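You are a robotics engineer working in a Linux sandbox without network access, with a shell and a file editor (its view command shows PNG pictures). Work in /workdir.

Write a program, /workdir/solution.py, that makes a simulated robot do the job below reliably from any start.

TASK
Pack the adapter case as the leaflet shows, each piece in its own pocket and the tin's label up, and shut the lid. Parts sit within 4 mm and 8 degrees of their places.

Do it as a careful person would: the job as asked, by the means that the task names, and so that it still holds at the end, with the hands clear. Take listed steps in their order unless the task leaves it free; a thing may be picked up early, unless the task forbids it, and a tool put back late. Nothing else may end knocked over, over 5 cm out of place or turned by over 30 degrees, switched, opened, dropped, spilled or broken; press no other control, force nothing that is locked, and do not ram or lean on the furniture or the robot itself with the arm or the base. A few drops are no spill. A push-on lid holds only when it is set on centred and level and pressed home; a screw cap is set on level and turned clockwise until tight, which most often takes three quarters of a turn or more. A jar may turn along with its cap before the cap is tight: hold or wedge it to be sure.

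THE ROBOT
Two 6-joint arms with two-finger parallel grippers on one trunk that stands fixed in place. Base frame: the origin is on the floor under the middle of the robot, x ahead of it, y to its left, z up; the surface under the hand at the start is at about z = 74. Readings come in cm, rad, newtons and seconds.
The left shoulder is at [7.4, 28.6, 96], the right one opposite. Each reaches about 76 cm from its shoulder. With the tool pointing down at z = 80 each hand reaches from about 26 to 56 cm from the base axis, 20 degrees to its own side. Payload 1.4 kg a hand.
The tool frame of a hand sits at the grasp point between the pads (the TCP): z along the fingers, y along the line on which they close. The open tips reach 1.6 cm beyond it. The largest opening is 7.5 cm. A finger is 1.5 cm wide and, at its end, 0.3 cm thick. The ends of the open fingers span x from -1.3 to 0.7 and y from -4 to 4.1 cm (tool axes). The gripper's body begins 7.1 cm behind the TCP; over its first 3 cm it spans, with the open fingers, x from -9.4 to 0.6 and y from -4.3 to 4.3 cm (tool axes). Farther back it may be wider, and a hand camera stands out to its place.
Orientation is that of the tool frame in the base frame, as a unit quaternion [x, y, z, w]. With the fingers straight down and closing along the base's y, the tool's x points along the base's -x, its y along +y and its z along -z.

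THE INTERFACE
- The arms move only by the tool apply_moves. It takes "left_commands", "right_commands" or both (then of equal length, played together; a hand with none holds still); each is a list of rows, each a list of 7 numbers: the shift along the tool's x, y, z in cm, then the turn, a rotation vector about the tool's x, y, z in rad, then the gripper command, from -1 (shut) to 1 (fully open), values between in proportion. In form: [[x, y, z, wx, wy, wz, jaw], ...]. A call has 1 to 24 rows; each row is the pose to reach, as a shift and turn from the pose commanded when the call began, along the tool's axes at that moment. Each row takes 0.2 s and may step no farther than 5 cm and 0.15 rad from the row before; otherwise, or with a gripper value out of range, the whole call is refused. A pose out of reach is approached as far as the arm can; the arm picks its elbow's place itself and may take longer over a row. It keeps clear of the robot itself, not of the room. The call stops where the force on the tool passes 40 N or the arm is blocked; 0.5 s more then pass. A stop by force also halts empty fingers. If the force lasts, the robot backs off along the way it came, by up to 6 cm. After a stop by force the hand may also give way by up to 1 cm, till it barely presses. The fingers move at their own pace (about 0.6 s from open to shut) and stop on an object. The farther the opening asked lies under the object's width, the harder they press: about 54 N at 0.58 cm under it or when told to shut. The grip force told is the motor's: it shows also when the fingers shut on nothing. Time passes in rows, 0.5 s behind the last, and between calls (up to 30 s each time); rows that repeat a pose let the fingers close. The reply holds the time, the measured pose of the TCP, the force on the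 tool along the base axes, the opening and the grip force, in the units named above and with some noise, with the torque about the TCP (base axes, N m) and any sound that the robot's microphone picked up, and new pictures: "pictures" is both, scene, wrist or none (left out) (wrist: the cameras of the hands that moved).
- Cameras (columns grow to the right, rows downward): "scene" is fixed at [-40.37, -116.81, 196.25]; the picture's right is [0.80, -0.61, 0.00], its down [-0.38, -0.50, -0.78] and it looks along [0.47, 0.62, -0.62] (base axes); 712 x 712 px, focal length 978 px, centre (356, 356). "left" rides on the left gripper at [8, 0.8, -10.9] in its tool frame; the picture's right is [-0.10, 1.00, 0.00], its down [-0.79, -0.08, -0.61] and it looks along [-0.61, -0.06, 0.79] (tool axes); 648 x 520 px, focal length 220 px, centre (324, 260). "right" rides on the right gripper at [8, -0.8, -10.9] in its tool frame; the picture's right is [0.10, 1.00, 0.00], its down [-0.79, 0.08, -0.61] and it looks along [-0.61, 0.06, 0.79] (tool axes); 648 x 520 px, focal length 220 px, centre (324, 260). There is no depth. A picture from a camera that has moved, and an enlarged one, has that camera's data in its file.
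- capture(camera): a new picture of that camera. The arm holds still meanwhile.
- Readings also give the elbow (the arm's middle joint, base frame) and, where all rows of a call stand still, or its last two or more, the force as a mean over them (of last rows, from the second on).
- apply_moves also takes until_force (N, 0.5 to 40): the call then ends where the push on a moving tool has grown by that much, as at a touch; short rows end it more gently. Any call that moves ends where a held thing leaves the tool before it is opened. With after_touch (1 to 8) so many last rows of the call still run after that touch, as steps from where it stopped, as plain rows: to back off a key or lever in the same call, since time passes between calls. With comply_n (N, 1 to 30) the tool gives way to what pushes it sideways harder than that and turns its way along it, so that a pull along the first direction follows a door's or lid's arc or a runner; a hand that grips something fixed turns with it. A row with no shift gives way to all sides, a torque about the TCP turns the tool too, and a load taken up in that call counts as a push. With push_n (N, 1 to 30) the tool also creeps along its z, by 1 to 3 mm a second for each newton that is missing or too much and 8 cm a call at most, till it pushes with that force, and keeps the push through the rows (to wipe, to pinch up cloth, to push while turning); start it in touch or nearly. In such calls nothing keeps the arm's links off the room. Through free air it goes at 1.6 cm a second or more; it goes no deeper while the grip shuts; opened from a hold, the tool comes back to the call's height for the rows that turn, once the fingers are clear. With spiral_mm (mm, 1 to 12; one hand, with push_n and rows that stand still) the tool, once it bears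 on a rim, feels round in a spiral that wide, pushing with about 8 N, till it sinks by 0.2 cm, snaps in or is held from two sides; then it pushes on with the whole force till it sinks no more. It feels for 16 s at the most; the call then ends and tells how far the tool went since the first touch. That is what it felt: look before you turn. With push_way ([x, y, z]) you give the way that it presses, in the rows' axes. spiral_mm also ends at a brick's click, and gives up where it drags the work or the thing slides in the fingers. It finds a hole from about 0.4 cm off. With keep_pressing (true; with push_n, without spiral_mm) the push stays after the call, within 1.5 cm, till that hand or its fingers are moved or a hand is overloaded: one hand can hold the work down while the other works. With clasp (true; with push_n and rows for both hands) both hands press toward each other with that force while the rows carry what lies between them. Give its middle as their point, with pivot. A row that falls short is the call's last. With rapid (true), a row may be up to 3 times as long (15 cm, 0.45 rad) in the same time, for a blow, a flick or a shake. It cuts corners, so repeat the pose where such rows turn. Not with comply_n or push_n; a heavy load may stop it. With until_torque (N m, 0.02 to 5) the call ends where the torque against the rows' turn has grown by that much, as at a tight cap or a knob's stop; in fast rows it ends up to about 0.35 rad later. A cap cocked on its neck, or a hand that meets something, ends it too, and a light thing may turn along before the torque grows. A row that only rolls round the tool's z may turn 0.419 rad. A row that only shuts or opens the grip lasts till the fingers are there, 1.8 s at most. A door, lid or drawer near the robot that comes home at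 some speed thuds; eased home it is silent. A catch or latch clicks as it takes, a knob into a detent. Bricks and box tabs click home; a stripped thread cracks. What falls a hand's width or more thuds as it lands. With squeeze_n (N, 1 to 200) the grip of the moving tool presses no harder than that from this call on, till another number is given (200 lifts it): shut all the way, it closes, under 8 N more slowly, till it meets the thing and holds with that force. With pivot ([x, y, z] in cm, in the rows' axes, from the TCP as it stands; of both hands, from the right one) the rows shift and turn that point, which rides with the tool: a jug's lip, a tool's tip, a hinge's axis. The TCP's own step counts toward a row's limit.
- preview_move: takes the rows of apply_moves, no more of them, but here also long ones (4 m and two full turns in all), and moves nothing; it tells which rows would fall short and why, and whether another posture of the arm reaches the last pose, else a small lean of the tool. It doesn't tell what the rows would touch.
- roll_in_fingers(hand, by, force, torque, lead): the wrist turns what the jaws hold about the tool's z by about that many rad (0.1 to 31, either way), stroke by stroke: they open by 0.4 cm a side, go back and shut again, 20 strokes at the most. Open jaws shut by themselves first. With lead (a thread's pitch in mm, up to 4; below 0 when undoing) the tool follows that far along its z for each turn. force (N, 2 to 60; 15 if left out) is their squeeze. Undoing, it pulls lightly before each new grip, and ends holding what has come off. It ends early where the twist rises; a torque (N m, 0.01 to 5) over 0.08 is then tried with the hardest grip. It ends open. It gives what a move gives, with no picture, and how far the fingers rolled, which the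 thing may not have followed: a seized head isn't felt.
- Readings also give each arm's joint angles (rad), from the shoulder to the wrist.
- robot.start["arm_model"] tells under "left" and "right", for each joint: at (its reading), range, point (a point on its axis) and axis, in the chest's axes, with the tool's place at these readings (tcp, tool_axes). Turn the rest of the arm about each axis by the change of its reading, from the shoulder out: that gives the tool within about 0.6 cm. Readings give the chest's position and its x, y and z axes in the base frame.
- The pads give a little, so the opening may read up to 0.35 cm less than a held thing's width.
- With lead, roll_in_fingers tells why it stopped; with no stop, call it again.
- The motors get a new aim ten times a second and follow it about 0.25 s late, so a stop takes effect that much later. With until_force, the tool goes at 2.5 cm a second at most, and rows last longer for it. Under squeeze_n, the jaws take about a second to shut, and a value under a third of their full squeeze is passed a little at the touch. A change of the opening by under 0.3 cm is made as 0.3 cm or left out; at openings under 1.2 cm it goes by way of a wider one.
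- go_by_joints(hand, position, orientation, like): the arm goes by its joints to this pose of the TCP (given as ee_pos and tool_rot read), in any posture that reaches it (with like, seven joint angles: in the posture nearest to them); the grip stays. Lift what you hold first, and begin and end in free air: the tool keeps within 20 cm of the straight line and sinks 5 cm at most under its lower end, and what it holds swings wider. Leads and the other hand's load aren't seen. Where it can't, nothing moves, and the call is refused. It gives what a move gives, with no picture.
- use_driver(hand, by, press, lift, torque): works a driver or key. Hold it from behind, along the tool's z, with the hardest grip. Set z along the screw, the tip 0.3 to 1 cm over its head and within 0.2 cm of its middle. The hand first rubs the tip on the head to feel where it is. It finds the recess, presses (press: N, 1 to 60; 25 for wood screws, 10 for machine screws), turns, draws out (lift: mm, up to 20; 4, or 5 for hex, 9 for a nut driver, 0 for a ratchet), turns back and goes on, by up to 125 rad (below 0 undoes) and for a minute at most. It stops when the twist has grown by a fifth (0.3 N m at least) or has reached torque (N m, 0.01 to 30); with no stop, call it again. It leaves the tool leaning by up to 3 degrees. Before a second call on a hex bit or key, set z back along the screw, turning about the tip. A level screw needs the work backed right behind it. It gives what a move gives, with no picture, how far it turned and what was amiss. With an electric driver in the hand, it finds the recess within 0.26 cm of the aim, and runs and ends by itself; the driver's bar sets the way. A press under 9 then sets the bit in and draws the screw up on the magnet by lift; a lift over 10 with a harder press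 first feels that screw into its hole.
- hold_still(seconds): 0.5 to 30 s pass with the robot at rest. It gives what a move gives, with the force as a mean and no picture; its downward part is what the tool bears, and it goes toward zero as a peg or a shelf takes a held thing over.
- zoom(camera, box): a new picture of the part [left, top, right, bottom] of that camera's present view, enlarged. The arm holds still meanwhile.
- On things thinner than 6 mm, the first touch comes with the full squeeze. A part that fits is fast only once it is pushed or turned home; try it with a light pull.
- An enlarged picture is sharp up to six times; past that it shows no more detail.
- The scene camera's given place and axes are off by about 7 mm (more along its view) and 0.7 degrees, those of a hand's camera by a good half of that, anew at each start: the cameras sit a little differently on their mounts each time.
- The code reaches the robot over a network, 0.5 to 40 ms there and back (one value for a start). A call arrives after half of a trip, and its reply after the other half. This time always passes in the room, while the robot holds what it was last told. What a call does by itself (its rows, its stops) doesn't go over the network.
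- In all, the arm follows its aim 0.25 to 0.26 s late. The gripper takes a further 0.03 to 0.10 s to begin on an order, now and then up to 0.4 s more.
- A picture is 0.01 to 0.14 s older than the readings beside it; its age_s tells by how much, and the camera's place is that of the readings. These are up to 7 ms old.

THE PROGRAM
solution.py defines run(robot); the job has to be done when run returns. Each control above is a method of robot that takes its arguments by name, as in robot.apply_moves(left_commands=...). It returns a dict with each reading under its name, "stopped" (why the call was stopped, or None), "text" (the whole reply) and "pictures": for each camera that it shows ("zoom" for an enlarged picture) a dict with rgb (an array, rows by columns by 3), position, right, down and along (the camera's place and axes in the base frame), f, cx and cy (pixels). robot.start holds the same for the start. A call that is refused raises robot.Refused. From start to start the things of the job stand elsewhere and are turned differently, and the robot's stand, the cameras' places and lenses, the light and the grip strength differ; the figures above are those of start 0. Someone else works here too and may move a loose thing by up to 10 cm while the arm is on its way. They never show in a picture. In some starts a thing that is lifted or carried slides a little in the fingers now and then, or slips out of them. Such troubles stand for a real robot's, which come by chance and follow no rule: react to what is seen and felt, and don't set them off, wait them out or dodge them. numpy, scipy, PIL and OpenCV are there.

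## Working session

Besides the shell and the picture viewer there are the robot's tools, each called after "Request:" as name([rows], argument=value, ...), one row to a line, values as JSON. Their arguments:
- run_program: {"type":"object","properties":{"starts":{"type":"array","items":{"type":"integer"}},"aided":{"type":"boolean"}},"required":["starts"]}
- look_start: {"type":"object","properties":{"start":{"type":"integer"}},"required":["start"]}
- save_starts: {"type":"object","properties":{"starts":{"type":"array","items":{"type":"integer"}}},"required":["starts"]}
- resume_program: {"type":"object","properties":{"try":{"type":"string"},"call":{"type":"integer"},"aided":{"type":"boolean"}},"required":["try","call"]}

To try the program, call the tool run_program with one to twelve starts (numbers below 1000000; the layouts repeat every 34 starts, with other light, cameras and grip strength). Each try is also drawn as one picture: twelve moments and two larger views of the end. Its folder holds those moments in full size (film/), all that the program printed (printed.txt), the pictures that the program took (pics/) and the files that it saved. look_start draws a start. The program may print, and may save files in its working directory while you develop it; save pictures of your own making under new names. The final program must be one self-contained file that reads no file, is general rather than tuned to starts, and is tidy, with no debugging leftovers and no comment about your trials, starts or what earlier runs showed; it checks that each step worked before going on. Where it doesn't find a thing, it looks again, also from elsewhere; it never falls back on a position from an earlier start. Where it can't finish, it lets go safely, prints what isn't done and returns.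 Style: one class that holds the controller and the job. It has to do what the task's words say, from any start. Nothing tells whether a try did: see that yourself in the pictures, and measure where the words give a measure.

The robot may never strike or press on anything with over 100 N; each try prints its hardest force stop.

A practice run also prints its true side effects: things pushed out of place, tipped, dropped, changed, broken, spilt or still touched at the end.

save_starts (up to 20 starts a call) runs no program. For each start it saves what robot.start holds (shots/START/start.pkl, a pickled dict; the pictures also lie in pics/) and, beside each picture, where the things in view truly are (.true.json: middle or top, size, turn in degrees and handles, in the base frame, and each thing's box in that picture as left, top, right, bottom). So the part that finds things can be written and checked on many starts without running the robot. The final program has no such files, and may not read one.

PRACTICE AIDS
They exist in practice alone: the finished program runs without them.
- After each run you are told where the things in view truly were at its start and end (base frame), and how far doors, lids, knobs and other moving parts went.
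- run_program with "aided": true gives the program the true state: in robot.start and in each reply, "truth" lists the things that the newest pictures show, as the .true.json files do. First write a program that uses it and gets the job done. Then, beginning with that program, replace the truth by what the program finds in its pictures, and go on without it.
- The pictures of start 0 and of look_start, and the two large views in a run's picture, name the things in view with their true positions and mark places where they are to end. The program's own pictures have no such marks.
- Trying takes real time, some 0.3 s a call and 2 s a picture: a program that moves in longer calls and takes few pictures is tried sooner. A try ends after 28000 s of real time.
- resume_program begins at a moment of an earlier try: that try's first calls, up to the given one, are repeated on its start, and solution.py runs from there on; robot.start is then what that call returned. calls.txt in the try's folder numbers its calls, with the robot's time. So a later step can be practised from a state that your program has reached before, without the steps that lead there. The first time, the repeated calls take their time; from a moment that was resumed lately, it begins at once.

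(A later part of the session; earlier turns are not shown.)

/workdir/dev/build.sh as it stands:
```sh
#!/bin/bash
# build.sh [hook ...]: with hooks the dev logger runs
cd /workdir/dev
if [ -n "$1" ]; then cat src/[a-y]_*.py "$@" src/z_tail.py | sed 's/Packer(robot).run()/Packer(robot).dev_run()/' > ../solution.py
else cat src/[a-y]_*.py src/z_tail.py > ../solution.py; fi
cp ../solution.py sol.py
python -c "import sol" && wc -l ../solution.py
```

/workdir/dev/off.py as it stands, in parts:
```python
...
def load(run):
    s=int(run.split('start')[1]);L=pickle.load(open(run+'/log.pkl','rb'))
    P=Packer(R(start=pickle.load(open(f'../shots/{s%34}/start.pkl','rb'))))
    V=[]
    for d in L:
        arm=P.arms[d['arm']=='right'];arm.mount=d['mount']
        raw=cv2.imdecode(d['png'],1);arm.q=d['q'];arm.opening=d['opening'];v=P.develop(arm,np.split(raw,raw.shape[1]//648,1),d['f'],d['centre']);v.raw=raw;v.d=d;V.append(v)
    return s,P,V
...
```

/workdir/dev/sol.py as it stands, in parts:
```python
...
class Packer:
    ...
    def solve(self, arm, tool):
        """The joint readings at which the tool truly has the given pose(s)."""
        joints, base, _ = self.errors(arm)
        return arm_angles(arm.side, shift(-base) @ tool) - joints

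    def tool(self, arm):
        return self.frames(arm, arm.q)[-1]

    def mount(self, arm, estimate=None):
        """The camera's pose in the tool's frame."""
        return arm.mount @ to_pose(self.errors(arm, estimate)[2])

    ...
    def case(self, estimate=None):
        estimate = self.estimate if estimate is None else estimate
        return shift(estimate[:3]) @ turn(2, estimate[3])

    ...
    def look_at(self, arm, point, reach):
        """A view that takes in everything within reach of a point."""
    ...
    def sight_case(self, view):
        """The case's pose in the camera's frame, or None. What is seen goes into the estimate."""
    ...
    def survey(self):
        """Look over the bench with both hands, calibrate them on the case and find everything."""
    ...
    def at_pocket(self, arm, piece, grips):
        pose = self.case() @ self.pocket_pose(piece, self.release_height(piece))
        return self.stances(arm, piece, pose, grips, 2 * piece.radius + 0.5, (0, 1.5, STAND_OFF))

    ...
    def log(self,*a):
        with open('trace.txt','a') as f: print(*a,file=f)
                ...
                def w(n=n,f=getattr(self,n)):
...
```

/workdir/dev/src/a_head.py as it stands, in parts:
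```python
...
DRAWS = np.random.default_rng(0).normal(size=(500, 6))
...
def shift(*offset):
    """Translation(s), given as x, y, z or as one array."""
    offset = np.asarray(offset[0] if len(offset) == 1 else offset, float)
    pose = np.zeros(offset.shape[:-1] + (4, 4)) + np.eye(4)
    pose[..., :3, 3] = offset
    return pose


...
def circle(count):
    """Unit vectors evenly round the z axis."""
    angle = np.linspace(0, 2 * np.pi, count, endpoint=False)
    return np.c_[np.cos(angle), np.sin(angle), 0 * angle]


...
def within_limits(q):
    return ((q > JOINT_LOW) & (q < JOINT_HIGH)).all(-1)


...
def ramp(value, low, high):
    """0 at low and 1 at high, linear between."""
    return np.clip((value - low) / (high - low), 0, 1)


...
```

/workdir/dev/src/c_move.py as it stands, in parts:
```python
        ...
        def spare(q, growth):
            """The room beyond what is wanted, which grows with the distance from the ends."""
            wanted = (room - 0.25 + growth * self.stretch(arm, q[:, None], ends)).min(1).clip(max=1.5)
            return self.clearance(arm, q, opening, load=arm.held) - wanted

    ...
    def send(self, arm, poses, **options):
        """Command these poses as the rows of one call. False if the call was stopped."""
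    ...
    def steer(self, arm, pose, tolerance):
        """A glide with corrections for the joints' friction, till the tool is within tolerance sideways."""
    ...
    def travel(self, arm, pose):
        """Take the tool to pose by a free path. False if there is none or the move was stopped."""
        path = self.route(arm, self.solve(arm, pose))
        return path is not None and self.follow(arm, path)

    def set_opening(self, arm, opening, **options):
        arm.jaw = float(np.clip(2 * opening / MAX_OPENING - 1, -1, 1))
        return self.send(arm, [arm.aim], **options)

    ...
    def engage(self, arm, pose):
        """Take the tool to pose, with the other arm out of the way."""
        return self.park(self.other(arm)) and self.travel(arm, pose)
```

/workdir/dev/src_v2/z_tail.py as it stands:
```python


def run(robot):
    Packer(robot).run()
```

```bash
cd /workdir/dev; cat > ed.py <<'E'
def sub(f,a,b,n=1):
    s=open('src/'+f).read();assert s.count(a)>=1,(f,a);open('src/'+f,'w').write(s.replace(a,b) if n==0 else s.replace(a,b,n))
def between(f,a,b,new):
    s=open('src/'+f).read();i=s.index(a);j=s.index(b,i) if b else len(s);open('src/'+f,'w').write(s[:i]+new+s[j:])
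E
python - <<'E'
from ed import *
between('c_move.py','        aside = np.vstack','            lengths = self.stretch','''        lifted = [shift(0, 0, up) @ tools @ shift(0, 0, -back) for up in (2, 4, 7, 11, 16, 21) for back in (0, 5, 11)]
        high = [(heading, shoulder, 1.55 - shoulder, 1.35, np.pi / 2, ends[:, 5].mean())
                for heading in np.linspace(*ends[:, 0], 5) for shoulder in (0.1, 0.6)]
        for count, growth in ((0, 0.15), (60, 0.15), (250, 0.04)):
            scattered = ends[:, None] + DRAWS[:count] * np.geomspace(0.03, 0.4, count)[:, None] * [0.7, 1, 1, 1, 1, 1]
            nodes = np.vstack([self.solve(arm, np.vstack(lifted)), high, *scattered])
            nodes = np.vstack([ends, nodes[within_limits(nodes) & (spare(nodes, growth) > 0)]])
''')
E
./build.sh hook_log.py; (python q4.py "range(0,34,2)" > a.txt & python q4.py "range(1,34,2)" > b.txt; wait); sort -n a.txt b.txt | sed 's/ [lr][0-9]* / /g;s/ [lr][0-9]* / /g'
```

```text
1452 ../solution.py
0 l0 r15 5s slow 0.4
1 l48LR r29 r15 4s slow 0.2
2 l0 r8 9s slow 1.7
3 l0 r8 5s slow 0.3
4 l0 r22 6s slow 0.9
5 l0 r0 6s slow 1.3
6 l0 r48 3s slow 0.1
7 l44 l15 6s slow 1.5
8 ? l15 3s slow 0.6
9 l40LR r29 r22 4s slow 1.3
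10 l0 l22 6s slow 1.5
11 l29 r15 12s slow 1.8
12 l35 l0LR 4s slow 0.7
13 l15 r0 7s slow 2.0
14 l35R l8R l22R r48R r22 4s slow 0.4
15 l0 r0 5s slow 0.4
16 l0 r44LR FAIL8 5s slow 0.4
17 l0 r22 3s slow 0.2
18 l0 l15 4s slow 0.2
19 l0 r0 3s slow 0.1
20 l22 l35 6s slow 1.5
21 l15 l35 11s slow 1.7
22 l0 r8 3s slow 0.2
23 l8LR r29 l29 4s slow 0.8
24 l40 r8R l29 6s slow 1.5
25 l40 r22 3s slow 0.3
26 l35 r29 8s slow 1.9
27 l35LR r35 r0 4s slow 0.7
28 r40 r48LR r0LR 7s slow 1.7
29 l35 r29 l0LR 4s slow 0.2
30 l0 l15 5s slow 1.2
31 l0LR r29 l0 7s slow 1.4
32 l0 r15LR l0 8s slow 2.1
33 l0 r29LR r29 5s slow 0.6
```

Request:
run_program(starts=[13,2,19], aided=true)

```text
start 13: the program ran to its end; ended at 541 s after 300 calls; force stops 0; side effects: none; picture: runs/018_start13/film.png
truly, at the start (base frame, cm): adapter case middle [42.6, 6.2, 75.3], turned -178.0 degrees; large pilot ring middle [47.6, 38.7, 75.1], turned 83.0 degrees; large drive hub middle [39.3, 35.2, 76.1], turned -115.0 degrees; small pilot ring middle [26.3, 24.4, 75.1], turned 111.0 degrees; small drive hub middle [59.1, 26.1, 75.9], turned -62.0 degrees; red injector sleeve middle [37.2, 21.6, 75.6], turned -52.0 degrees; yellow injector sleeve middle [43.5, -13.2, 75.6], turned -110.0 degrees; purple injector sleeve middle [54.4, -20.5, 75.6], turned 48.0 degrees; blue injector sleeve middle [23.9, -6.8, 75.6], turned 162.0 degrees; brass adapter middle [31.7, -28.7, 76.1], turned 170.0 degrees; brass adapter middle [42.4, -25.3, 76.1], turned 96.0 degrees; seal tin middle [27.6, 35.0, 75.3], turned 71.0 degrees; adapter case lid middle [43.0, -6.0, 83.3], turned to 105.0 degrees (shut 0.0, open 105.0)
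truly, at the end (base frame, cm): adapter case middle [42.6, 6.2, 75.3], turned -178.0 degrees; large pilot ring middle [49.4, 3.4, 76.1], turned -12.0 degrees; large drive hub middle [49.4, 3.4, 77.1], turned -135.0 degrees; small pilot ring middle [49.2, 10.2, 76.1], turned 75.0 degrees; small drive hub middle [49.3, 10.2, 76.9], turned -143.0 degrees; red injector sleeve middle [37.2, 21.6, 75.6], turned -52.0 degrees; yellow injector sleeve middle [43.5, -13.2, 75.6], turned -110.0 degrees; purple injector sleeve middle [54.4, -20.5, 75.6], turned 48.0 degrees; blue injector sleeve middle [23.9, -6.8, 75.6], turned 162.0 degrees; brass adapter middle [31.7, -28.7, 76.1], turned 170.0 degrees; brass adapter middle [42.4, -25.3, 76.1], turned 96.0 degrees; seal tin middle [27.6, 35.0, 75.3], turned 71.0 degrees; o-ring carton middle [36.5, -54.5, 74.8], turned -96.0 degrees; nozzle carton middle [45.5, -54.5, 74.9], turned -82.0 degrees; brown mailer left inner wall middle [33.0, -66.9, 74.1], turned to -0.0 degrees (shut 90.0, open 0.0); brown mailer left wall top middle [33.0, -70.0, 74.1], turned to -0.0 degrees (shut 90.0, open 0.0)
truly, parts that move: adapter case lid turns from 0 (shut) to 105 (open) degrees: 105 at the start, 75.8 to 105 on the way, 105 at the end; brown mailer left inner wall turns from 90 (shut) to 0 (open) degrees: -0 at the start, -0 to -0 on the way, -0 at the end; brown mailer left wall top turns from 90 (shut) to 0 (open) degrees: -0 at the start, -0 to -0 on the way, -0 at the end
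['small hub', 'red sleeve', 'yellow sleeve', 'purple sleeve', 'blue sleeve', 'first adapter', 'second adapter', 'tin']

start 2: the program ran to its end; ended at 1010 s after 650 calls; force stops 0; side effects: ac tin is still touched; picture: runs/018_start2/film.png
truly, at the start (base frame, cm): adapter case middle [34.0, 3.5, 75.3], turned -175.0 degrees; large pilot ring middle [46.0, 19.4, 75.1], turned 94.0 degrees; large drive hub middle [31.6, 35.9, 76.1], turned -14.0 degrees; small pilot ring middle [56.3, 6.9, 75.1], turned -45.0 degrees; small drive hub middle [27.0, 21.0, 75.9], turned -81.0 degrees; red injector sleeve middle [30.3, -26.5, 75.6], turned -51.0 degrees; yellow injector sleeve middle [57.9, -8.1, 75.6], turned 111.0 degrees; purple injector sleeve middle [51.5, -27.9, 75.6], turned 68.0 degrees; blue injector sleeve middle [32.9, -34.2, 75.6], turned -81.0 degrees; brass adapter middle [43.7, -24.3, 76.1], turned 174.0 degrees; brass adapter middle [40.6, -18.1, 76.1], turned -128.0 degrees; seal tin middle [37.8, 17.3, 75.3], turned -105.0 degrees; blue square plug middle [29.0, 62.3, 74.8], turned 180.0 degrees; yellow square plug middle [24.0, 62.3, 74.8], turned 180.0 degrees; red square plug middle [34.0, 62.3, 74.8], turned 180.0 degrees; green square plug middle [39.0, 62.3, 74.8], turned 180.0 degrees
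truly, at the end (base frame, cm): adapter case middle [34.1, 3.6, 75.3], turned -175.0 degrees; large pilot ring middle [41.1, 1.3, 76.1], turned 145.0 degrees; large drive hub middle [41.1, 1.3, 77.1], turned -21.0 degrees; small pilot ring middle [40.5, 8.0, 76.1], turned -62.0 degrees; small drive hub middle [40.5, 8.0, 76.9], turned -91.0 degrees; red injector sleeve middle [35.6, 0.1, 76.4], turned 97.0 degrees; yellow injector sleeve middle [32.6, -0.2, 76.4], turned 92.0 degrees; purple injector sleeve middle [29.2, -0.5, 76.4], turned 74.0 degrees; blue injector sleeve middle [25.7, -0.8, 76.4], turned -69.0 degrees; brass adapter middle [35.1, 7.3, 76.9], turned -99.0 degrees; brass adapter middle [32.1, 7.0, 76.9], turned 18.0 degrees; seal tin middle [26.5, 44.2, 98.6], turned -45.0 degrees; yellow square plug middle [24.0, 62.3, 74.8], turned 180.0 degrees; blue square plug middle [29.0, 62.3, 74.8], turned 180.0 degrees; red square plug middle [34.0, 62.3, 74.8], turned 180.0 degrees; green square plug middle [39.0, 62.3, 74.8], turned 180.0 degrees
truly, parts that move: adapter case lid turns from 0 (shut) to 105 (open) degrees: 105 at the start, 105 to 105 on the way, 105 at the end; brown mailer left inner wall turns from 90 (shut) to 0 (open) degrees: -0 at the start, -0 to -0 on the way, -0 at the end
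['tin']

start 19: the program ran to its end; ended at 629 s after 478 calls; force stops 0; side effects: ac tin is still touched; picture: runs/018_start19/film.png
truly, at the start (base frame, cm): adapter case middle [34.9, -2.5, 75.3], turned 72.0 degrees; large pilot ring middle [25.2, 27.1, 75.1], turned -13.0 degrees; large drive hub middle [46.2, 31.1, 76.1], turned 81.0 degrees; small pilot ring middle [51.8, -11.3, 75.1], turned 173.0 degrees; small drive hub middle [36.8, 27.1, 75.9], turned -165.0 degrees; red injector sleeve middle [46.1, -43.3, 75.6], turned 83.0 degrees; yellow injector sleeve middle [40.5, -39.9, 75.6], turned 51.0 degrees; purple injector sleeve middle [31.8, -25.5, 75.6], turned -145.0 degrees; blue injector sleeve middle [40.3, -20.4, 75.6], turned -26.0 degrees; brass adapter middle [22.6, -20.9, 76.1], turned -42.0 degrees; brass adapter middle [59.8, -6.0, 76.1], turned -28.0 degrees; seal tin middle [58.4, 9.4, 75.3], turned -18.0 degrees; blue square plug middle [29.0, 57.3, 74.8], turned 180.0 degrees; red square plug middle [34.0, 57.3, 74.8], turned 180.0 degrees; yellow square plug middle [24.0, 57.3, 74.8], turned 180.0 degrees; green square plug middle [39.0, 57.3, 74.8], turned 180.0 degrees
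truly, at the end (base frame, cm): adapter case middle [34.9, -2.5, 75.3], turned 72.0 degrees; large pilot ring middle [30.0, -8.0, 76.1], turned -39.0 degrees; large drive hub middle [30.0, -7.9, 77.1], turned 3.0 degrees; small pilot ring middle [36.3, -10.2, 76.1], turned -176.0 degrees; small drive hub middle [36.3, -10.3, 76.9], turned -108.0 degrees; red injector sleeve middle [31.1, -2.6, 76.4], turned 144.0 degrees; yellow injector sleeve middle [32.0, 0.4, 76.4], turned 116.0 degrees; purple injector sleeve middle [33.2, 3.6, 76.4], turned -111.0 degrees; blue injector sleeve middle [34.3, 7.1, 76.4], turned 0.0 degrees; brass adapter middle [39.0, -2.0, 76.9], turned -9.0 degrees; brass adapter middle [38.0, -4.9, 76.9], turned -26.0 degrees; seal tin middle [26.3, 43.9, 98.7], turned 41.0 degrees; yellow square plug middle [24.0, 57.3, 74.8], turned 180.0 degrees; blue square plug middle [29.0, 57.3, 74.8], turned 180.0 degrees; red square plug middle [34.0, 57.3, 74.8], turned 180.0 degrees; green square plug middle [39.0, 57.3, 74.8], turned 180.0 degrees
truly, parts that move: adapter case lid turns from 0 (shut) to 105 (open) degrees: 105 at the start, 105 to 105 on the way, 105 at the end
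['tin']
```

```bash
cd /workdir; cat > dev/tr.sh <<'E'
#!/bin/bash
# compact trace
grep -v "fit_piece\|  view\|held\|grasp .* True\|release .* True\|pick .* True\|check_seat .* True\|TRUTH moved" /workdir/runs/$1*/trace.txt | sed 's/^ *//; s/servo //; s/array//; s/plan_pick //; s/lean /l/; s/foot /f/; s/  */ /g' | cut -c1-${2:-130} | uniq -c | sed 's/^ *1 //'
E
chmod +x dev/tr.sh; dev/tr.sh 018_start19 | head -100
```

```text
survey [] True 63.2s
['large ring'] ('left', 'tilt 0', ([25.2, 27. , 76.6])) 0.3s
[0.11 0.09] f4.88 l0.1 sc 0.69
[0.06 0.01] f2.81 l0.3 sc 0.72
[-0.04 -0.07] f1.42 l0.2 sc 0.72
seat large ring [-0.03 -0.05 -0.04] eye [0.41 0.2 0.89] sc 0.76
place ['left'] True 41.6s
['small ring'] ('right', 'tilt 8', ([ 51.5, -11.1, 76.5])) 0.2s
[ 0.12 -0.16] f5.23 l0.8 sc 0.67
[0.02 0.17] f2.68 l0.5 sc 0.71
[ 0.01 -0.01] f1.38 l0.7 sc 0.72
seat small ring [ 0.01 -0.01 -0.01] eye [-0.47 0.27 0.84] sc 0.77
place ['right'] True 29.4s
['large hub'] ('left', 'tilt 0', ([46.2, 30.9, 78. ])) 0.3s
[-0.13 0.23] f4.71 l0.2 sc 0.50
[-0.14 0.02] f3.62 l0.2 sc 0.50
[ 0.07 -0.04] f0.94 l0.4 sc 0.51
seat large hub [ 0.06 -0.04 -0.2 ] eye [0.4 0.19 0.9 ] sc 0.64
place ['left'] True 31.4s
['small hub'] ('left', 'tilt 0', ([36.9, 27. , 77.7])) 0.2s
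[0.45 0.18] f5.20 l0.7 sc 0.51
[-0.01 0.08] f3.41 l0.3 sc 0.53
[ 0.04 -0.08] f1.74 l0.4 sc 0.47
seat small hub [ 0. -0.05 -0.23] eye [-0.4 0.2 0.9] sc 0.62
place ['left'] True 37.3s
['red sleeve'] ('right', 'tilt 0', ([ 45.9, -43.2, 77. ])) 0.2s
sight_piece ['red sleeve'] False 0.4s
pick ['red sleeve'] False 16.8s
sight_case [] False 0.4s
pick_out ['red sleeve'] True 4.4s
search ['red sleeve'] True 11.2s
['red sleeve'] ('right', 'tilt 1', ([ 44.1, -34.6, 76.8])) 0.3s
[ 0.04 -0.16] f4.96 l1.0 sc 0.65
[-0.12 -0.07] f2.71 l0.2 sc 0.67
[-0.09 0. ] f0.89 l0.2 sc 0.63
seat red sleeve [-0.08 0.02 -0.01] eye [-0.46 0.11 0.88] sc 0.74
place ['right'] True 28.3s
['yellow sleeve'] ('right', 'tilt 0', ([ 40.2, -39.6, 77. ])) 0.2s
[ 0.15 -0.26] f5.14 l0.7 sc 0.67
[-0.1 -0.12] f2.70 l0.3 sc 0.66
[-0.04 0.05] f0.92 l0.3 sc 0.67
seat yellow sleeve [-0.07 0.04 -0.05] eye [-0.48 0.12 0.87] sc 0.75
place ['right'] True 26.3s
['purple sleeve'] ('right', 'tilt 0', ([ 31.5, -25.5, 77. ])) 0.2s
[0.25 0.01] f5.03 l0.5 sc 0.65
[-0.03 -0.01] f2.80 l0.4 sc 0.66
[-0.04 -0.04] f0.95 l0.6 sc 0.64
seat purple sleeve [-0.05 -0.03 -0.05] eye [-0.48 0.11 0.87] sc 0.74
place ['right'] True 35.3s
['blue sleeve'] ('right', 'tilt 0', ([ 40.2, -20.4, 77. ])) 0.2s
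[ 0.18 -0.21] f5.23 l0.6 sc 0.67
[-0.18 -0.08] f2.63 l0.1 sc 0.67
[ 0.04 -0.06] f1.10 l0.2 sc 0.64
seat blue sleeve [ 0.01 -0.04 -0.02] eye [-0.45 0.17 0.88] sc 0.75
place ['right'] True 34.9s
['first adapter'] ('right', 'tilt 29', ([59.3, -6.1, 78.3])) 0.2s
grasp ['right', 'first adapter'] False 7.0s
pick ['first adapter'] False 16.5s
['first adapter'] ('right', 'tilt 29', ([59.4, -6.5, 78.1])) 0.2s
grasp ['right', 'first adapter'] False 6.8s
pick ['first adapter'] False 18.8s
['first adapter'] ('right', 'tilt 29', ([59.2, -6.3, 78.1])) 0.2s
grasp ['right', 'first adapter'] False 6.7s
pick ['first adapter'] False 17.2s
['first adapter'] ('right', 'tilt 29', ([59.2, -6.4, 78.2])) 0.2s
grasp ['right', 'first adapter'] False 5.3s
pick ['first adapter'] False 14.1s
['first adapter'] ('right', 'tilt 29', ([59.1, -6.5, 78.1])) 0.3s
grasp ['right', 'first adapter'] False 3.8s
pick ['first adapter'] False 12.0s
['first adapter'] ('right', 'tilt 29', ([59.1, -6.4, 78.1])) 0.2s
grasp ['right', 'first adapter'] False 4.6s
pick ['first adapter'] False 12.2s
['first adapter'] ('right', 'tilt 29', ([59.1, -6.5, 78.1])) 0.2s
grasp ['right', 'first adapter'] False 6.3s
pick ['first adapter'] False 15.6s
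['first adapter'] ('right', 'tilt 29', ([59. , -6.5, 78.1])) 0.2s
grasp ['right', 'first adapter'] False 5.0s
pick ['first adapter'] False 13.9s
['first adapter'] ('right', 'tilt 29', ([58.9, -6.5, 78.1])) 0.2s
grasp ['right', 'first adapter'] False 6.1s
pick ['first adapter'] False 15.0s
['first adapter'] ('right', 'tilt 29', ([58.9, -6.6, 78.1])) 0.2s
[-0.05 -0.24] f4.50 l0.5 sc 0.53
[-0.08 0.11] f2.72 l0.1 sc 0.54
[-0.19 0.08] f0.99 l0.5 sc 0.46
seat first adapter [-0. -0.02 0.03] eye [-0.65 0.41 0.64] sc 0.54
place ['right'] True 32.6s
['second adapter'] ('right', 'tilt 8', ([ 22.6, -21.2, 78.4])) 0.2s
[0.3 0.16] f4.81 l1.0 sc 0.54
[-0.14 -0. ] f2.53 l0.7 sc 0.52
[-0.05 -0.1 ] f1.11 l1.1 sc 0.46
seat second adapter [-0.04 -0.08 0.05] eye [-0.34 -0.15 0.93] sc 0.54
place ['right'] True 31.7s
['tin'] ('left', 'tilt 29', ([58.1, 9.4, 76.6])) 0.2s
[ 0.14 -0.26] f5.24 l0.1 sc 0.65
[-0.26 -0.07] f2.76 l0.7 sc 0.65
sight_case [] False 0.3s
place ['left'] False 35.2s
find_case_again ['left'] True 6.6s
```

```bash
cd /workdir; dev/tr.sh 018_start19 | tail -n +101 | head -20; echo; dev/tr.sh 018_start2 | grep -v "^\[[-0-9 ]\|^seat\|place .* True" | head -60; echo; dev/tr.sh 018_start13 | tail -n +14 | head -50
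```

```text
[-0.12 -0.07] f5.28 l0.3 sc 0.65
[-0.15 -0.07] f2.61 l0.3 sc 0.66
sight_case [] False 0.3s
place ['left'] False 31.4s
find_case_again ['left'] True 7.5s
[-0.21 -0.27] f5.19 l0.5 sc 0.66
[-0.09 -0.15] f2.65 l0.6 sc 0.66
sight_case [] False 0.3s
place ['left'] False 31.2s
find_case_again ['left'] True 6.7s
[-0.3 -0.19] f5.39 l0.2 sc 0.65
[-0.09 -0.18] f2.56 l0.5 sc 0.64
sight_case [] False 0.3s
place ['left'] False 29.1s
find_case_again ['left'] True 7.9s
[-0.21 -0.1 ] f5.16 l0.4 sc 0.66
[-0.09 -0.09] f2.57 l0.4 sc 0.64
sight_case [] False 0.2s
place ['left'] False 30.1s
find_case_again ['left'] True 5.8s

sight_case [] False 0.3s
sight_case [] False 0.2s
pick_out ['red sleeve'] False 1.0s
sight_case [] False 0.2s
pick_out ['red sleeve'] True 6.8s
search ['red sleeve'] True 58.8s
survey [] True 131.6s
['large ring'] ('left', 'tilt 0', ([45.9, 19.2, 76.6])) 0.2s
['small ring'] ('left', 'tilt 22', ([55.8, 6.7, 76.5])) 0.2s
['large hub'] ('left', 'tilt 0', ([31.8, 35.7, 78. ])) 0.2s
engage ['left'] False 5.0s
place ['left'] False 5.0s
pick_out ['large hub'] True 8.3s
search ['large hub'] True 13.1s
['large hub'] ('left', 'tilt 0', ([38.8, 28.8, 77.7])) 0.3s
['small hub'] ('left', 'tilt 0', ([27. , 21. , 77.7])) 0.2s
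['red sleeve'] ('right', 'tilt 2', ([ 29.7, -27.2, 76.6])) 0.2s
sight_case [] False 0.2s
place ['right'] False 23.1s
find_case_again ['right'] True 6.9s
place ['right'] False 91.0s
find_case_again ['right'] True 7.0s
sight_case [] False 0.2s
place ['right'] False 38.5s
find_case_again ['right'] True 12.2s
['yellow sleeve'] ('right', 'tilt 22', ([57.3, -8.8, 76.9])) 0.2s
place ['right'] False 87.1s
find_case_again ['right'] True 11.7s
['purple sleeve'] ('right', 'tilt 0', ([ 51. , -28.5, 77. ])) 0.2s
place ['right'] False 122.8s
find_case_again ['right'] True 7.9s
['blue sleeve'] ('right', 'tilt 8', ([ 32.5, -34.8, 77. ])) 0.2s
['first adapter'] ('right', 'tilt 0', ([ 43.2, -24.9, 78.4])) 0.2s
['second adapter'] ('right', 'tilt 0', ([ 40.2, -18.9, 78.4])) 0.2s
place ['right'] False 91.4s
find_case_again ['right'] True 6.9s
place ['right'] False 83.0s
find_case_again ['right'] True 6.6s
place ['right'] False 93.2s
find_case_again ['right'] True 8.6s
place ['right'] False 88.3s
find_case_again ['right'] True 7.8s
place ['right'] False 81.8s
find_case_again ['right'] True 8.8s
place ['right'] False 100.7s
find_case_again ['right'] True 12.4s
['tin'] ('left', 'tilt 0', ([37.5, 17.1, 76.7])) 0.3s
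sight_case [] False 0.4s
place ['left'] False 11.4s
find_case_again ['left'] True 7.4s
sight_case [] False 0.3s
place ['left'] False 10.8s
find_case_again ['left'] True 6.2s
sight_case [] False 0.2s
place ['left'] False 11.2s
find_case_again ['left'] True 6.3s
sight_case [] False 0.2s
place ['left'] False 13.2s
find_case_again ['left'] True 7.6s
sight_case [] False 0.3s

[0.01 0.04] f5.12 l0.3 sc 0.69
[0.04 0.06] f2.64 l0.5 sc 0.71
[-0.06 0.09] f1.63 l0.2 sc 0.72
seat small ring [-0.05 0.04 -0.01] eye [ 0.08 -0.46 0.88] sc 0.73
place ['left'] True 31.3s
['large hub'] ('left', 'tilt 15', ([39.1, 35.1, 78. ])) 0.2s
[ 0.08 -0.17] f4.60 l0.2 sc 0.64
[-0.03 -0.01] f3.65 l0.3 sc 0.62
[-0.06 0.08] f1.43 l0.5 sc 0.66
seat large hub [-0.06 0.09 -0.13] eye [ 0.56 -0.19 0.8 ] sc 0.65
place ['left'] True 34.1s
['small hub'] ('left', 'tilt 15', ([58.9, 26.1, 77.7])) 0.1s
set_down ['left'] True 10.8s
place ['left'] True 10.8s
['small hub'] ('left', 'tilt 0', ([51. , 25. , 77.7])) 0.2s
[0.2 0.25] f4.99 l0.5 sc 0.48
[0.19 0.24] f3.71 l0.3 sc 0.46
[0.04 0.02] f3.81 l0.4 sc 0.46
[-0.1 0.14] f1.41 l0.4 sc 0.43
seat small hub [-0.07 0.18 -0.27] eye [-0.05 -0.47 0.88] sc 0.55
check_seat ['small hub'] False 0.6s
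release ['left'] False 5.0s
place ['left'] False 37.2s
['small hub'] None 0.0s
plan_lid [] ('right', 10, 10, np.float64(10.87)) 0.3s
sight_lid [] (None, np.float64(76.0)) 0.1s
swing_lid [] True 32.3s
['small hub'] None 0.1s
plan_lid [] ('right', 10, 10, np.float64(11.3)) 0.4s
sight_lid [] (None, np.float64(103.0)) 0.0s
swing_lid [] True 24.5s
fetch_from_behind_lid ['small hub'] True 56.9s
['small hub'] None 0.0s
plan_lid [] ('right', 9, 9, np.float64(9.87)) 0.3s
sight_lid [] (None, np.float64(76.0)) 0.0s
swing_lid [] True 26.8s
['small hub'] None 0.0s
plan_lid [] ('right', 10, 10, np.float64(11.3)) 0.3s
sight_lid [] (None, np.float64(103.0)) 0.0s
swing_lid [] True 25.3s
fetch_from_behind_lid ['small hub'] True 52.1s
['small hub'] None 0.0s
plan_lid [] ('right', 9, 9, np.float64(9.87)) 0.3s
sight_lid [] (None, np.float64(76.0)) 0.1s
swing_lid [] True 25.5s
['small hub'] None 0.1s
plan_lid [] ('right', 10, 10, np.float64(11.3)) 0.6s
sight_lid [] (None, np.float64(102.0)) 0.1s
swing_lid [] True 20.0s
fetch_from_behind_lid ['small hub'] True 45.7s
```

```bash
cd /workdir; dev/tr.sh 018_start2 | awk '/red sleeve.\] \(/{f=1} f' | grep -v find_case | head -75 | tr '\n' ';' | cut -c1-3800; echo; grep -n "sight_case \[\] False" -B1 runs/018_start2/trace.txt runs/018_start19/trace.txt | grep view | head -20
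```

```text
['red sleeve'] ('right', 'tilt 2', ([ 29.7, -27.2, 76.6])) 0.2s;[-0.19 -0.21] f4.85 l0.6 sc 0.69;sight_case [] False 0.2s;place ['right'] False 23.1s;[ 0.25 -0.1 ] f4.70 l0.6 sc 0.69;[-0.17 -0.17] f2.45 l0.9 sc 0.70;[-0.23 -0.21] f2.25 l1.0 sc 0.71;[-0.21 -0.18] f2.22 l1.9 sc 0.70;[-0.19 -0.17] f2.20 l2.5 sc 0.70;[-0.18 -0.14] f2.19 l3.3 sc 0.71;place ['right'] False 91.0s;[ 0.17 -0.48] f5.06 l1.0 sc 0.69;[-0.19 -0.29] f2.53 l0.7 sc 0.70;[-0.2 -0.1] f2.89 l0.3 sc 0.69;sight_case [] False 0.2s;place ['right'] False 38.5s;[ 0.15 -0.48] f5.07 l0.6 sc 0.69;[-0.24 -0.31] f2.76 l0.6 sc 0.68;[-0.3 -0.2] f2.80 l0.4 sc 0.70;[-0.15 -0.38] f2.86 l0.6 sc 0.69;[-0.01 -0.22] f2.76 l0.5 sc 0.69;[-0.16 0.26] f2.31 l0.8 sc 0.67;[0.01 0.01] f2.00 l0.1 sc 0.69;[-0. 0.01] f1.62 l0.1 sc 0.68;seat red sleeve [-0.03 0.01 0.01] eye [-0.41 0.17 0.89] sc 0.77;place ['right'] True 80.7s;['yellow sleeve'] ('right', 'tilt 22', ([57.3, -8.8, 76.9])) 0.2s;[-0.47 -0.61] f5.64 l1.4 sc 0.70;[ 0. -0.01] f2.68 l0.3 sc 0.70;[-0.24 -0.2 ] f2.26 l0.6 sc 0.72;[-0.21 -0.19] f2.27 l1.6 sc 0.70;[-0.22 -0.17] f2.25 l2.4 sc 0.69;[-0.21 -0.15] f2.23 l3.0 sc 0.69;place ['right'] False 87.1s;[ 0.21 -0.04] f4.32 l0.7 sc 0.71;[ 0.07 -0.05] f2.75 l0.2 sc 0.70;[-0.02 0.05] f1.02 l0.5 sc 0.71;seat yellow sleeve [-0. 0.03 -0.02] eye [0.72 0.08 0.69] sc 0.79;place ['right'] True 40.6s;['purple sleeve'] ('right', 'tilt 0', ([ 51. , -28.5, 77. ])) 0.2s;[-0.29 -0.89] f5.19 l1.2 sc 0.70;[-0.19 -0.09] f2.64 l0.5 sc 0.71;[-0.06 -0.37] f2.27 l1.4 sc 0.70;[-0.14 -0.34] f2.24 l2.8 sc 0.69;[-0.14 -0.31] f2.23 l3.8 sc 0.69;[-0.12 -0.27] f2.19 l4.4 sc 0.70;place ['right'] False 122.8s;[ 0. -0.01] f4.42 l0.4 sc 0.69;[-0.08 0.13] f2.70 l0.2 sc 0.69;[-0.01 -0.05] f1.13 l0.8 sc 0.68;seat purple sleeve [ 0.01 -0.03 -0.06] eye [0.47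 0.05 0.88] sc 0.71;place ['right'] True 31.0s;['blue sleeve'] ('right', 'tilt 8', ([ 32.5, -34.8, 77. ])) 0.2s;[-0.32 -0.33] f5.44 l1.0 sc 0.67;[-0.2 -0.14] f3.05 l0.6 sc 0.70;[-0.02 -0.01] f1.10 l0.7 sc 0.68;seat blue sleeve [-0.07 0.01 -0.02] eye [0.42 0.06 0.91] sc 0.71;place ['right'] True 41.6s;['first adapter'] ('right', 'tilt 0', ([ 43.2, -24.9, 78.4])) 0.2s;[-0.42 0.01] f4.69 l0.9 sc 0.54;[-0.13 -0.07] f2.91 l0.1 sc 0.53;[0.08 0.05] f0.93 l1.4 sc 0.48;seat first adapter [0.07 0.07 0.07] eye [-0.03 0.48 0.88] sc 0.55;place ['right'] True 32.8s;['second adapter'] ('right', 'tilt 0', ([ 40.2, -18.9, 78.4])) 0.2s;[-0.27 -0.12] f5.13 l1.1 sc 0.56;[-0.1 -0.27] f2.66 l0.2 sc 0.58;[-0.16 -0.4 ] f2.20 l1.4 sc 0.59;[-0.17 -0.37] f2.20 l2.2 sc 0.58;[-0.18 -0.32] f2.19 l3.3 sc 0.56;[-0.2 -0.26] f2.20 l4.3 sc 0.56;place ['right'] False 91.4s;[0.17 0.14] f4.21 l0.4 sc 0.55;[-0.04 -0.11] f2.54 l0.3 sc 0.54;[-0.12 -0.33] f2.22 l0.9 sc 0.55;

runs/018_start2/trace.txt-8-  view 7 wide None right 25.5
runs/018_start2/trace.txt-14-  view 10 wide red sleeve right 75.4
runs/018_start2/trace.txt-195-  view 51 place red sleeve right 253.5
runs/018_start2/trace.txt-239-  view 63 place red sleeve right 314.8
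runs/018_start2/trace.txt-702-  view 175 place tin left 890.0
runs/018_start2/trace.txt-711-  view 178 place tin left 899.4
runs/018_start2/trace.txt-720-  view 181 place tin left 908.8
runs/018_start2/trace.txt-729-  view 184 place tin left 919.0
runs/018_start2/trace.txt-742-  view 188 place tin left 933.7
runs/018_start2/trace.txt-751-  view 191 place tin left 943.6
runs/018_start2/trace.txt-764-  view 195 place tin left 958.3
runs/018_start2/trace.txt-773-  view 198 place tin left 968.9
runs/018_start2/trace.txt-782-  view 201 place tin left 980.6
runs/018_start2/trace.txt-791-  view 204 place tin left 989.9
runs/018_start2/trace.txt-800-  view 207 place tin left 1000.2
runs/018_start19/trace.txt-151-  view 39 wide red sleeve right 186.3
runs/018_start19/trace.txt-462-  view 108 place tin left 473.8
runs/018_start19/trace.txt-475-  view 112 place tin left 487.9
runs/018_start19/trace.txt-488-  view 116 place tin left 503.0
runs/018_start19/trace.txt-501-  view 120 place tin left 519.0
```

```bash
cd /workdir/dev; cat > hook_w.py <<'E'

    def dev_run(self):
        import pickle
        rng=np.random.default_rng(1);out=[]
        self.survey()
        def wig(arm,move,amp,n=24,per=7,t1=0.35,down=0):
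            t=np.linspace(0,1,n+1)[1:,None]
            c=np.resize(circle(per),(n,3))*amp*np.minimum(t*8,(1-t)*8/7)
            self.send(arm,shift(ramp(t,0,t1)*move+c+ramp(t,t1,1)*[0,0,-down])@arm.aim)
        for arm,piece in ((self.arms[1],self.pieces[9]),(self.arms[0],self.pieces[5])):
            grips=self.grips(piece);m,tools=self.at_pocket(arm,piece,grips)
            ok=np.nonzero(np.isfinite(m))[0]
            if not len(ok): continue
            self.set_opening(arm,2)
            for k in range(12):
                T=shift(0,0,1.6)@tools[ok[0] if k%2 else ok[min(3,len(ok)-1)]]
                self.engage(arm,shift(*rng.normal(size=2)*2,6)@T);self.travel(arm,shift(0,0,2.3)@T)
                G=inv(self.case())@T
                def err():
                    v=self.look_at(arm,T[:3,3]-[0,0,2],7.5);c=self.sight_case(v)
                    now=inv(self.mount(arm)@c);tb=self.tool(arm)@inv(now)
                    return (tb@G-self.tool(arm))[:3,3],tb@G
                var=k//2%3;e,g=err();log=[e]
                if var==0:
                    self.steer(arm,g,0.1);e,g=err();log.append(e)
                    wig(arm,e*[1,1,0],0.3,down=0.6);log.append(err()[0]-[0,0,0.6])
                else:
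                    amp=(0,0.5,0.9)[var]
                    wig(arm,e,amp);e,g=err();log.append(e)
                    wig(arm,e,amp);e,g=err();log.append(e)
                    wig(arm,e*[1,1,0],0.3,down=0.6);log.append(err()[0]-[0,0,0.6])
                out.append((arm.name,k%2,var,np.array(log)))
        pickle.dump(out,open('w.pkl','wb'))
E
./build.sh hook_w.py; python lg.py -b 018_start2 51,63,175 018_start19 108 018_start13 38,39
```

```text
1412 ../solution.py
```

View /workdir/dev/m0.png

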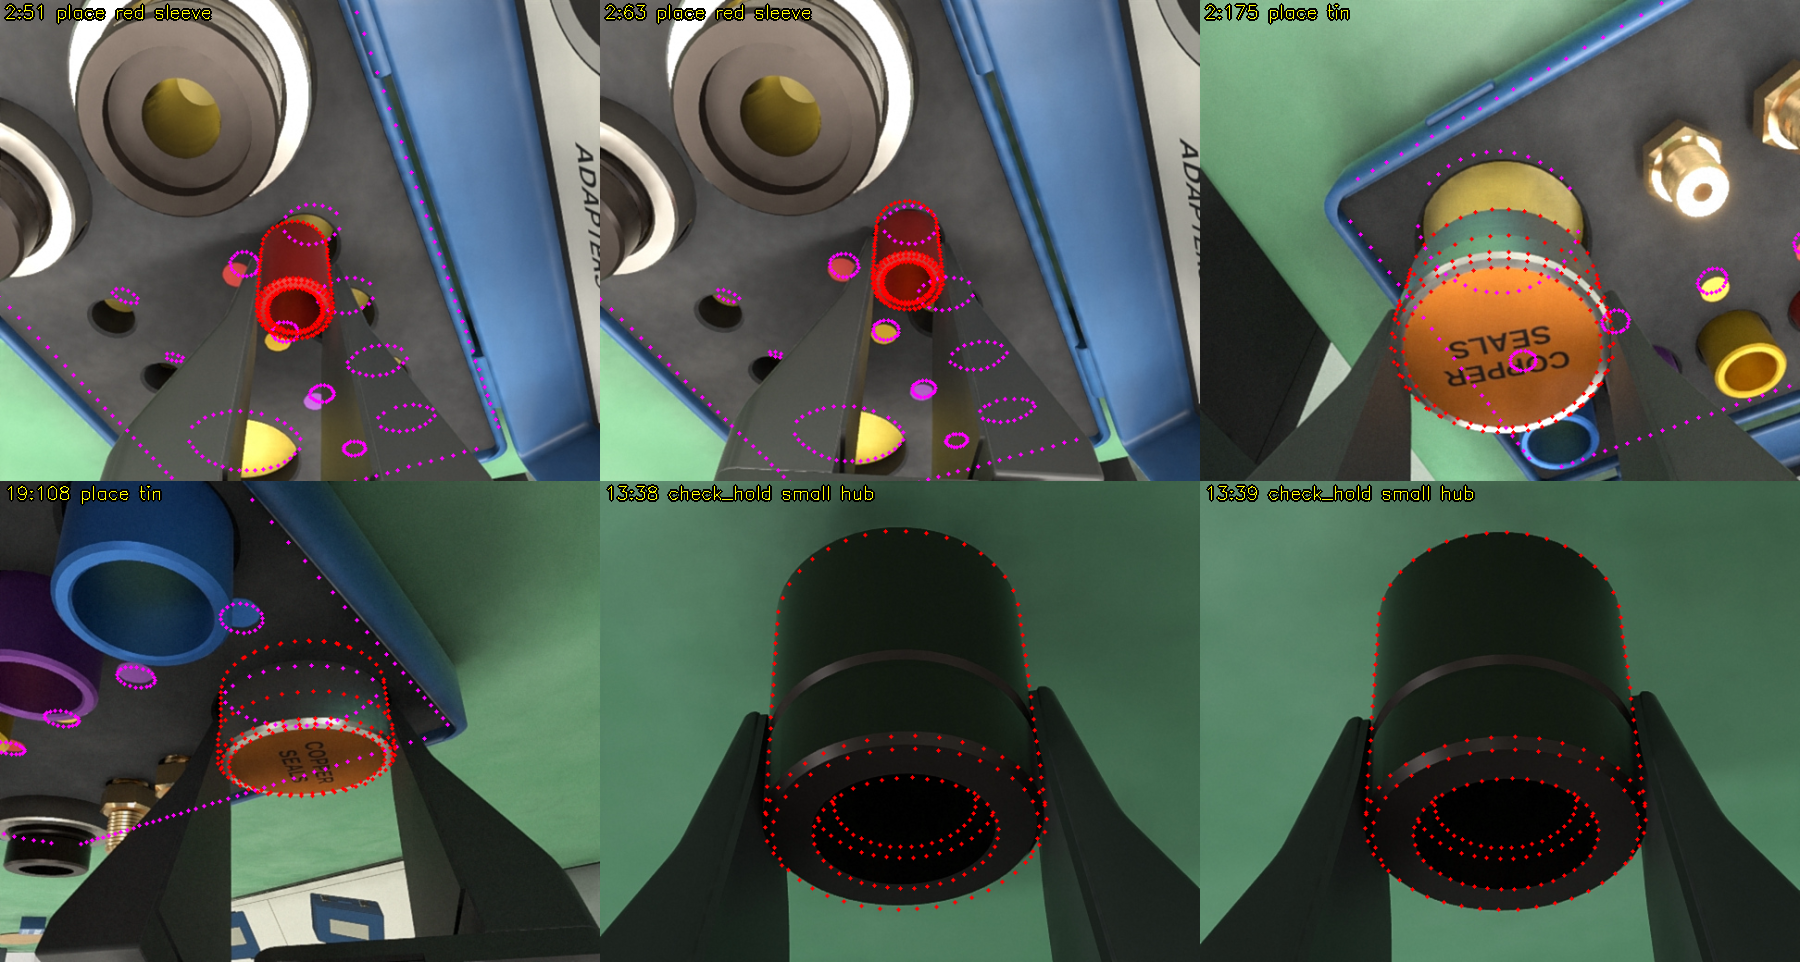

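Request:
run_program(starts=[2,19])

```text
start 2: the program ran to its end; ended at 504 s after 264 calls; force stops 0; side effects: none; picture: runs/019_start2/film.png
truly, at the start (base frame, cm): adapter case middle [34.0, 3.5, 75.3], turned -175.0 degrees; large pilot ring middle [46.0, 19.4, 75.1], turned 94.0 degrees; large drive hub middle [31.6, 35.9, 76.1], turned -14.0 degrees; small pilot ring middle [56.3, 6.9, 75.1], turned -45.0 degrees; small drive hub middle [27.0, 21.0, 75.9], turned -81.0 degrees; red injector sleeve middle [30.3, -26.5, 75.6], turned -51.0 degrees; yellow injector sleeve middle [57.9, -8.1, 75.6], turned 111.0 degrees; purple injector sleeve middle [51.5, -27.9, 75.6], turned 68.0 degrees; blue injector sleeve middle [32.9, -34.2, 75.6], turned -81.0 degrees; brass adapter middle [43.7, -24.3, 76.1], turned 174.0 degrees; brass adapter middle [40.6, -18.1, 76.1], turned -128.0 degrees; seal tin middle [37.8, 17.3, 75.3], turned -105.0 degrees; blue square plug middle [29.0, 62.3, 74.8], turned 180.0 degrees; yellow square plug middle [24.0, 62.3, 74.8], turned 180.0 degrees; red square plug middle [34.0, 62.3, 74.8], turned 180.0 degrees; green square plug middle [39.0, 62.3, 74.8], turned 180.0 degrees
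truly, at the end (base frame, cm): adapter case middle [34.0, 3.5, 75.3], turned -175.0 degrees; large pilot ring middle [46.0, 19.4, 75.1], turned 94.0 degrees; large drive hub middle [31.6, 35.9, 76.1], turned -14.0 degrees; small pilot ring middle [56.3, 6.9, 75.1], turned -45.0 degrees; small drive hub middle [27.0, 21.0, 75.9], turned -81.0 degrees; red injector sleeve middle [30.3, -26.5, 75.6], turned -51.0 degrees; yellow injector sleeve middle [57.9, -8.1, 75.6], turned 111.0 degrees; purple injector sleeve middle [51.5, -27.9, 75.6], turned 68.0 degrees; blue injector sleeve middle [32.9, -34.2, 75.6], turned -81.0 degrees; brass adapter middle [43.7, -24.3, 76.1], turned 174.0 degrees; brass adapter middle [40.6, -18.1, 76.1], turned -128.0 degrees; seal tin middle [37.8, 17.3, 75.3], turned -105.0 degrees; adapter case lid middle [35.2, -8.6, 83.3], turned to 105.0 degrees (shut 0.0, open 105.0); o-ring carton middle [36.5, -64.5, 74.8], turned -96.0 degrees; nozzle carton middle [45.5, -64.5, 74.9], turned -82.0 degrees; brown mailer left inner wall middle [33.0, -76.9, 74.1], turned to -0.0 degrees (shut 90.0, open 0.0)
truly, parts that move: adapter case lid turns from 0 (shut) to 105 (open) degrees: 105 at the start, 105 to 105 on the way, 105 at the end; brown mailer left inner wall turns from 90 (shut) to 0 (open) degrees: -0 at the start, -0 to -0 on the way, -0 at the end

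start 19: the program ran to its end; ended at 451 s after 240 calls; force stops 0; side effects: none; picture: runs/019_start19/film.png
truly, at the start (base frame, cm): adapter case middle [34.9, -2.5, 75.3], turned 72.0 degrees; large pilot ring middle [25.2, 27.1, 75.1], turned -13.0 degrees; large drive hub middle [46.2, 31.1, 76.1], turned 81.0 degrees; small pilot ring middle [51.8, -11.3, 75.1], turned 173.0 degrees; small drive hub middle [36.8, 27.1, 75.9], turned -165.0 degrees; red injector sleeve middle [46.1, -43.3, 75.6], turned 83.0 degrees; yellow injector sleeve middle [40.5, -39.9, 75.6], turned 51.0 degrees; purple injector sleeve middle [31.8, -25.5, 75.6], turned -145.0 degrees; blue injector sleeve middle [40.3, -20.4, 75.6], turned -26.0 degrees; brass adapter middle [22.6, -20.9, 76.1], turned -42.0 degrees; brass adapter middle [59.8, -6.0, 76.1], turned -28.0 degrees; seal tin middle [58.4, 9.4, 75.3], turned -18.0 degrees; blue square plug middle [29.0, 57.3, 74.8], turned 180.0 degrees; red square plug middle [34.0, 57.3, 74.8], turned 180.0 degrees; yellow square plug middle [24.0, 57.3, 74.8], turned 180.0 degrees; green square plug middle [39.0, 57.3, 74.8], turned 180.0 degrees
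truly, at the end (base frame, cm): adapter case middle [34.9, -2.5, 75.3], turned 72.0 degrees; large pilot ring middle [25.2, 27.1, 75.1], turned -13.0 degrees; large drive hub middle [46.2, 31.1, 76.1], turned 81.0 degrees; small pilot ring middle [51.8, -11.3, 75.1], turned 173.0 degrees; small drive hub middle [36.8, 27.1, 75.9], turned -165.0 degrees; red injector sleeve middle [46.1, -43.3, 75.6], turned 83.0 degrees; yellow injector sleeve middle [40.5, -39.9, 75.6], turned 51.0 degrees; purple injector sleeve middle [31.8, -25.5, 75.6], turned -145.0 degrees; blue injector sleeve middle [40.3, -20.4, 75.6], turned -26.0 degrees; brass adapter middle [22.6, -20.9, 76.1], turned -42.0 degrees; brass adapter middle [59.8, -6.0, 76.1], turned -28.0 degrees; seal tin middle [58.4, 9.4, 75.3], turned -18.0 degrees; adapter case lid middle [23.4, 1.2, 83.3], turned to 105.0 degrees (shut 0.0, open 105.0); o-ring carton middle [36.5, -69.5, 74.8], turned -96.0 degrees; nozzle carton middle [45.5, -69.5, 74.9], turned -82.0 degrees
truly, parts that move: adapter case lid turns from 0 (shut) to 105 (open) degrees: 105 at the start, 105 to 105 on the way, 105 at the end
```

```bash
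cd /workdir/dev; python - <<'E'
import pickle,numpy as np
np.set_printoptions(precision=2,suppress=True,linewidth=200)
for s in (2,19):
    D=pickle.load(open(f'../runs/019_start{s}/w.pkl','rb'))
    for a in ('right','left'):
      for var in range(3):
        for n,k,v,l in D:
            if v==var and n==a: print(s,n[0],k,v,' '.join(str(x) for x in l[1:]))
E
```

```text
2 r 0 0 [-0.33  0.1  -0.18] [ 0.03  0.21 -0.18]
2 r 1 0 [-0.    0.07  0.3 ] [-0.06  0.02 -0.29]
2 r 0 0 [-0.28 -0.01  0.07] [-0.09  0.17 -0.03]
2 r 1 0 [-0.38  0.03 -0.08] [-0.03 -0.02 -0.15]
2 r 0 1 [ 0.42 -0.19 -0.28] [0.08 0.02 0.1 ] [-0.07 -0.03 -0.28]
2 r 1 1 [-0.14 -0.19 -0.02] [0.01 0.09 0.26] [-0.05 -0.02 -0.17]
2 r 0 1 [-0.16  0.38  0.39] [-0.11 -0.11 -0.31] [ 0.07 -0.05 -0.37]
2 r 1 1 [-0.34  0.14  0.05] [-0.03  0.04 -0.04] [0.08 0.08 0.03]
2 r 0 2 [0.   0.47 0.51] [-0.23 -0.25 -0.32] [ 0.14  0.2  -0.25]
2 r 1 2 [-0.31  0.11 -0.61] [0.1  0.06 0.04] [ 0.01 -0.06  0.05]
2 r 0 2 [0.16 0.06 0.5 ] [ 0.04 -0.05  0.03] [-0.02 -0.07 -0.35]
2 r 1 2 [ 0.13 -0.3  -0.56] [ 0.1  -0.07 -0.02] [-0.02  0.27  0.11]
2 l 0 0 [-0.05  0.06  0.04] [-0.19 -0.01 -0.08]
2 l 1 0 [-0.14 -0.08 -0.02] [ 0.03 -0.2  -0.03]
2 l 0 0 [-0.01  0.04 -0.2 ] [-0.24 -0.17 -0.04]
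2 l 1 0 [-0.05 -0.05  0.11] [0.17 0.22 0.16]
2 l 0 1 [0.27 0.19 0.22] [ 0.07 -0.2   0.14] [-0.17  0.15 -0.1 ]
2 l 1 1 [ 0.15 -0.26  0.26] [-0.03  0.07 -0.08] [-0.01 -0.   -0.33]
2 l 0 1 [-0.16 -0.15  0.23] [0.04 0.02 0.02] [ 0.01  0.   -0.11]
2 l 1 1 [-0.12 -0.22  0.17] [ 0.27 -0.09  0.13] [-0.15  0.16 -0.19]
2 l 0 2 [0.12 0.   0.11] [ 0.01  0.12 -0.07] [-0.08 -0.04 -0.3 ]
2 l 1 2 [ 0.19 -0.32  0.1 ] [-0.05  0.07  0.01] [ 0.05 -0.03 -0.08]
2 l 0 2 [-0.05 -0.09  0.28] [ 0.06 -0.11 -0.03] [-0.06  0.04 -0.2 ]
2 l 1 2 [-0.1  -0.27  0.09] [0.02 0.04 0.  ] [ 0.06 -0.02 -0.19]
19 r 0 0 [ 0.02  0.07 -0.01] [-0.11  0.11 -0.08]
19 r 1 0 [0.03 0.14 0.14] [ 0.08 -0.11 -0.03]
19 r 0 0 [-0.    0.15  0.04] [-0.1   0.06 -0.08]
19 r 1 0 [0.07 0.02 0.08] [-0.21  0.2  -0.03]
19 r 0 1 [ 0.11 -0.14 -0.23] [0.02 0.05 0.08] [-0.12 -0.05 -0.32]
19 r 1 1 [-0.07  0.33  0.28] [-0.04 -0.02  0.06] [-0.08 -0.09 -0.31]
19 r 0 1 [0.17 0.   0.3 ] [0.04 0.02 0.03] [-0.1  -0.08 -0.32]
19 r 1 1 [-0.16  0.12  0.35] [-0.05 -0.03 -0.1 ] [-0.08 -0.02 -0.4 ]
19 r 0 2 [0.11 0.26 0.17] [-0.02 -0.01  0.04] [-0.08 -0.04 -0.38]
19 r 1 2 [-0.19  0.08 -0.19] [-0.01 -0.04 -0.01] [-0.04  0.   -0.24]
19 r 0 2 [0.24 0.1  0.33] [-0.06 -0.06 -0.03] [-0.1  -0.02 -0.38]
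19 r 1 2 [ 0.06 -0.13 -0.24] [-0.07  0.02 -0.07] [ 0.01  0.05 -0.24]
19 l 0 0 [ 0.07  0.04 -0.01] [-0.14 -0.07  0.05]
19 l 1 0 [-0.1  -0.06 -0.01] [-0.05 -0.2   0.15]
19 l 0 0 [ 0.02  0.02 -0.06] [-0.1  -0.04 -0.16]
19 l 1 0 [0.08 0.05 0.06] [ 0.01  0.19 -0.32]
19 l 0 1 [ 0.21 -0.02  0.35] [ 0.   -0.04  0.04] [-0.04  0.1  -0.27]
19 l 1 1 [ 0.    0.17 -0.16] [ 0.05 -0.01 -0.08] [-0.01 -0.04 -0.33]
19 l 0 1 [-0.12 -0.28  0.13] [0.06 0.01 0.02] [-0.09  0.13 -0.29]
19 l 1 1 [-0.07 -0.24 -0.01] [-0.14  0.1  -0.05] [ 0.05 -0.03 -0.29]
19 l 0 2 [-0.1   0.1   0.07] [-0.02  0.07 -0.05] [ 0.04 -0.01 -0.25]
19 l 1 2 [ 0.13 -0.01  0.2 ] [ 0.    0.05 -0.01] [ 0.03  0.01 -0.22]
19 l 0 2 [-0.08 -0.12  0.23] [-0.05  0.06 -0.07] [-0.01 -0.04 -0.24]
19 l 1 2 [-0.21 -0.1   0.13] [-0.    0.   -0.01] [ 0.09 -0.05 -0.09]
```

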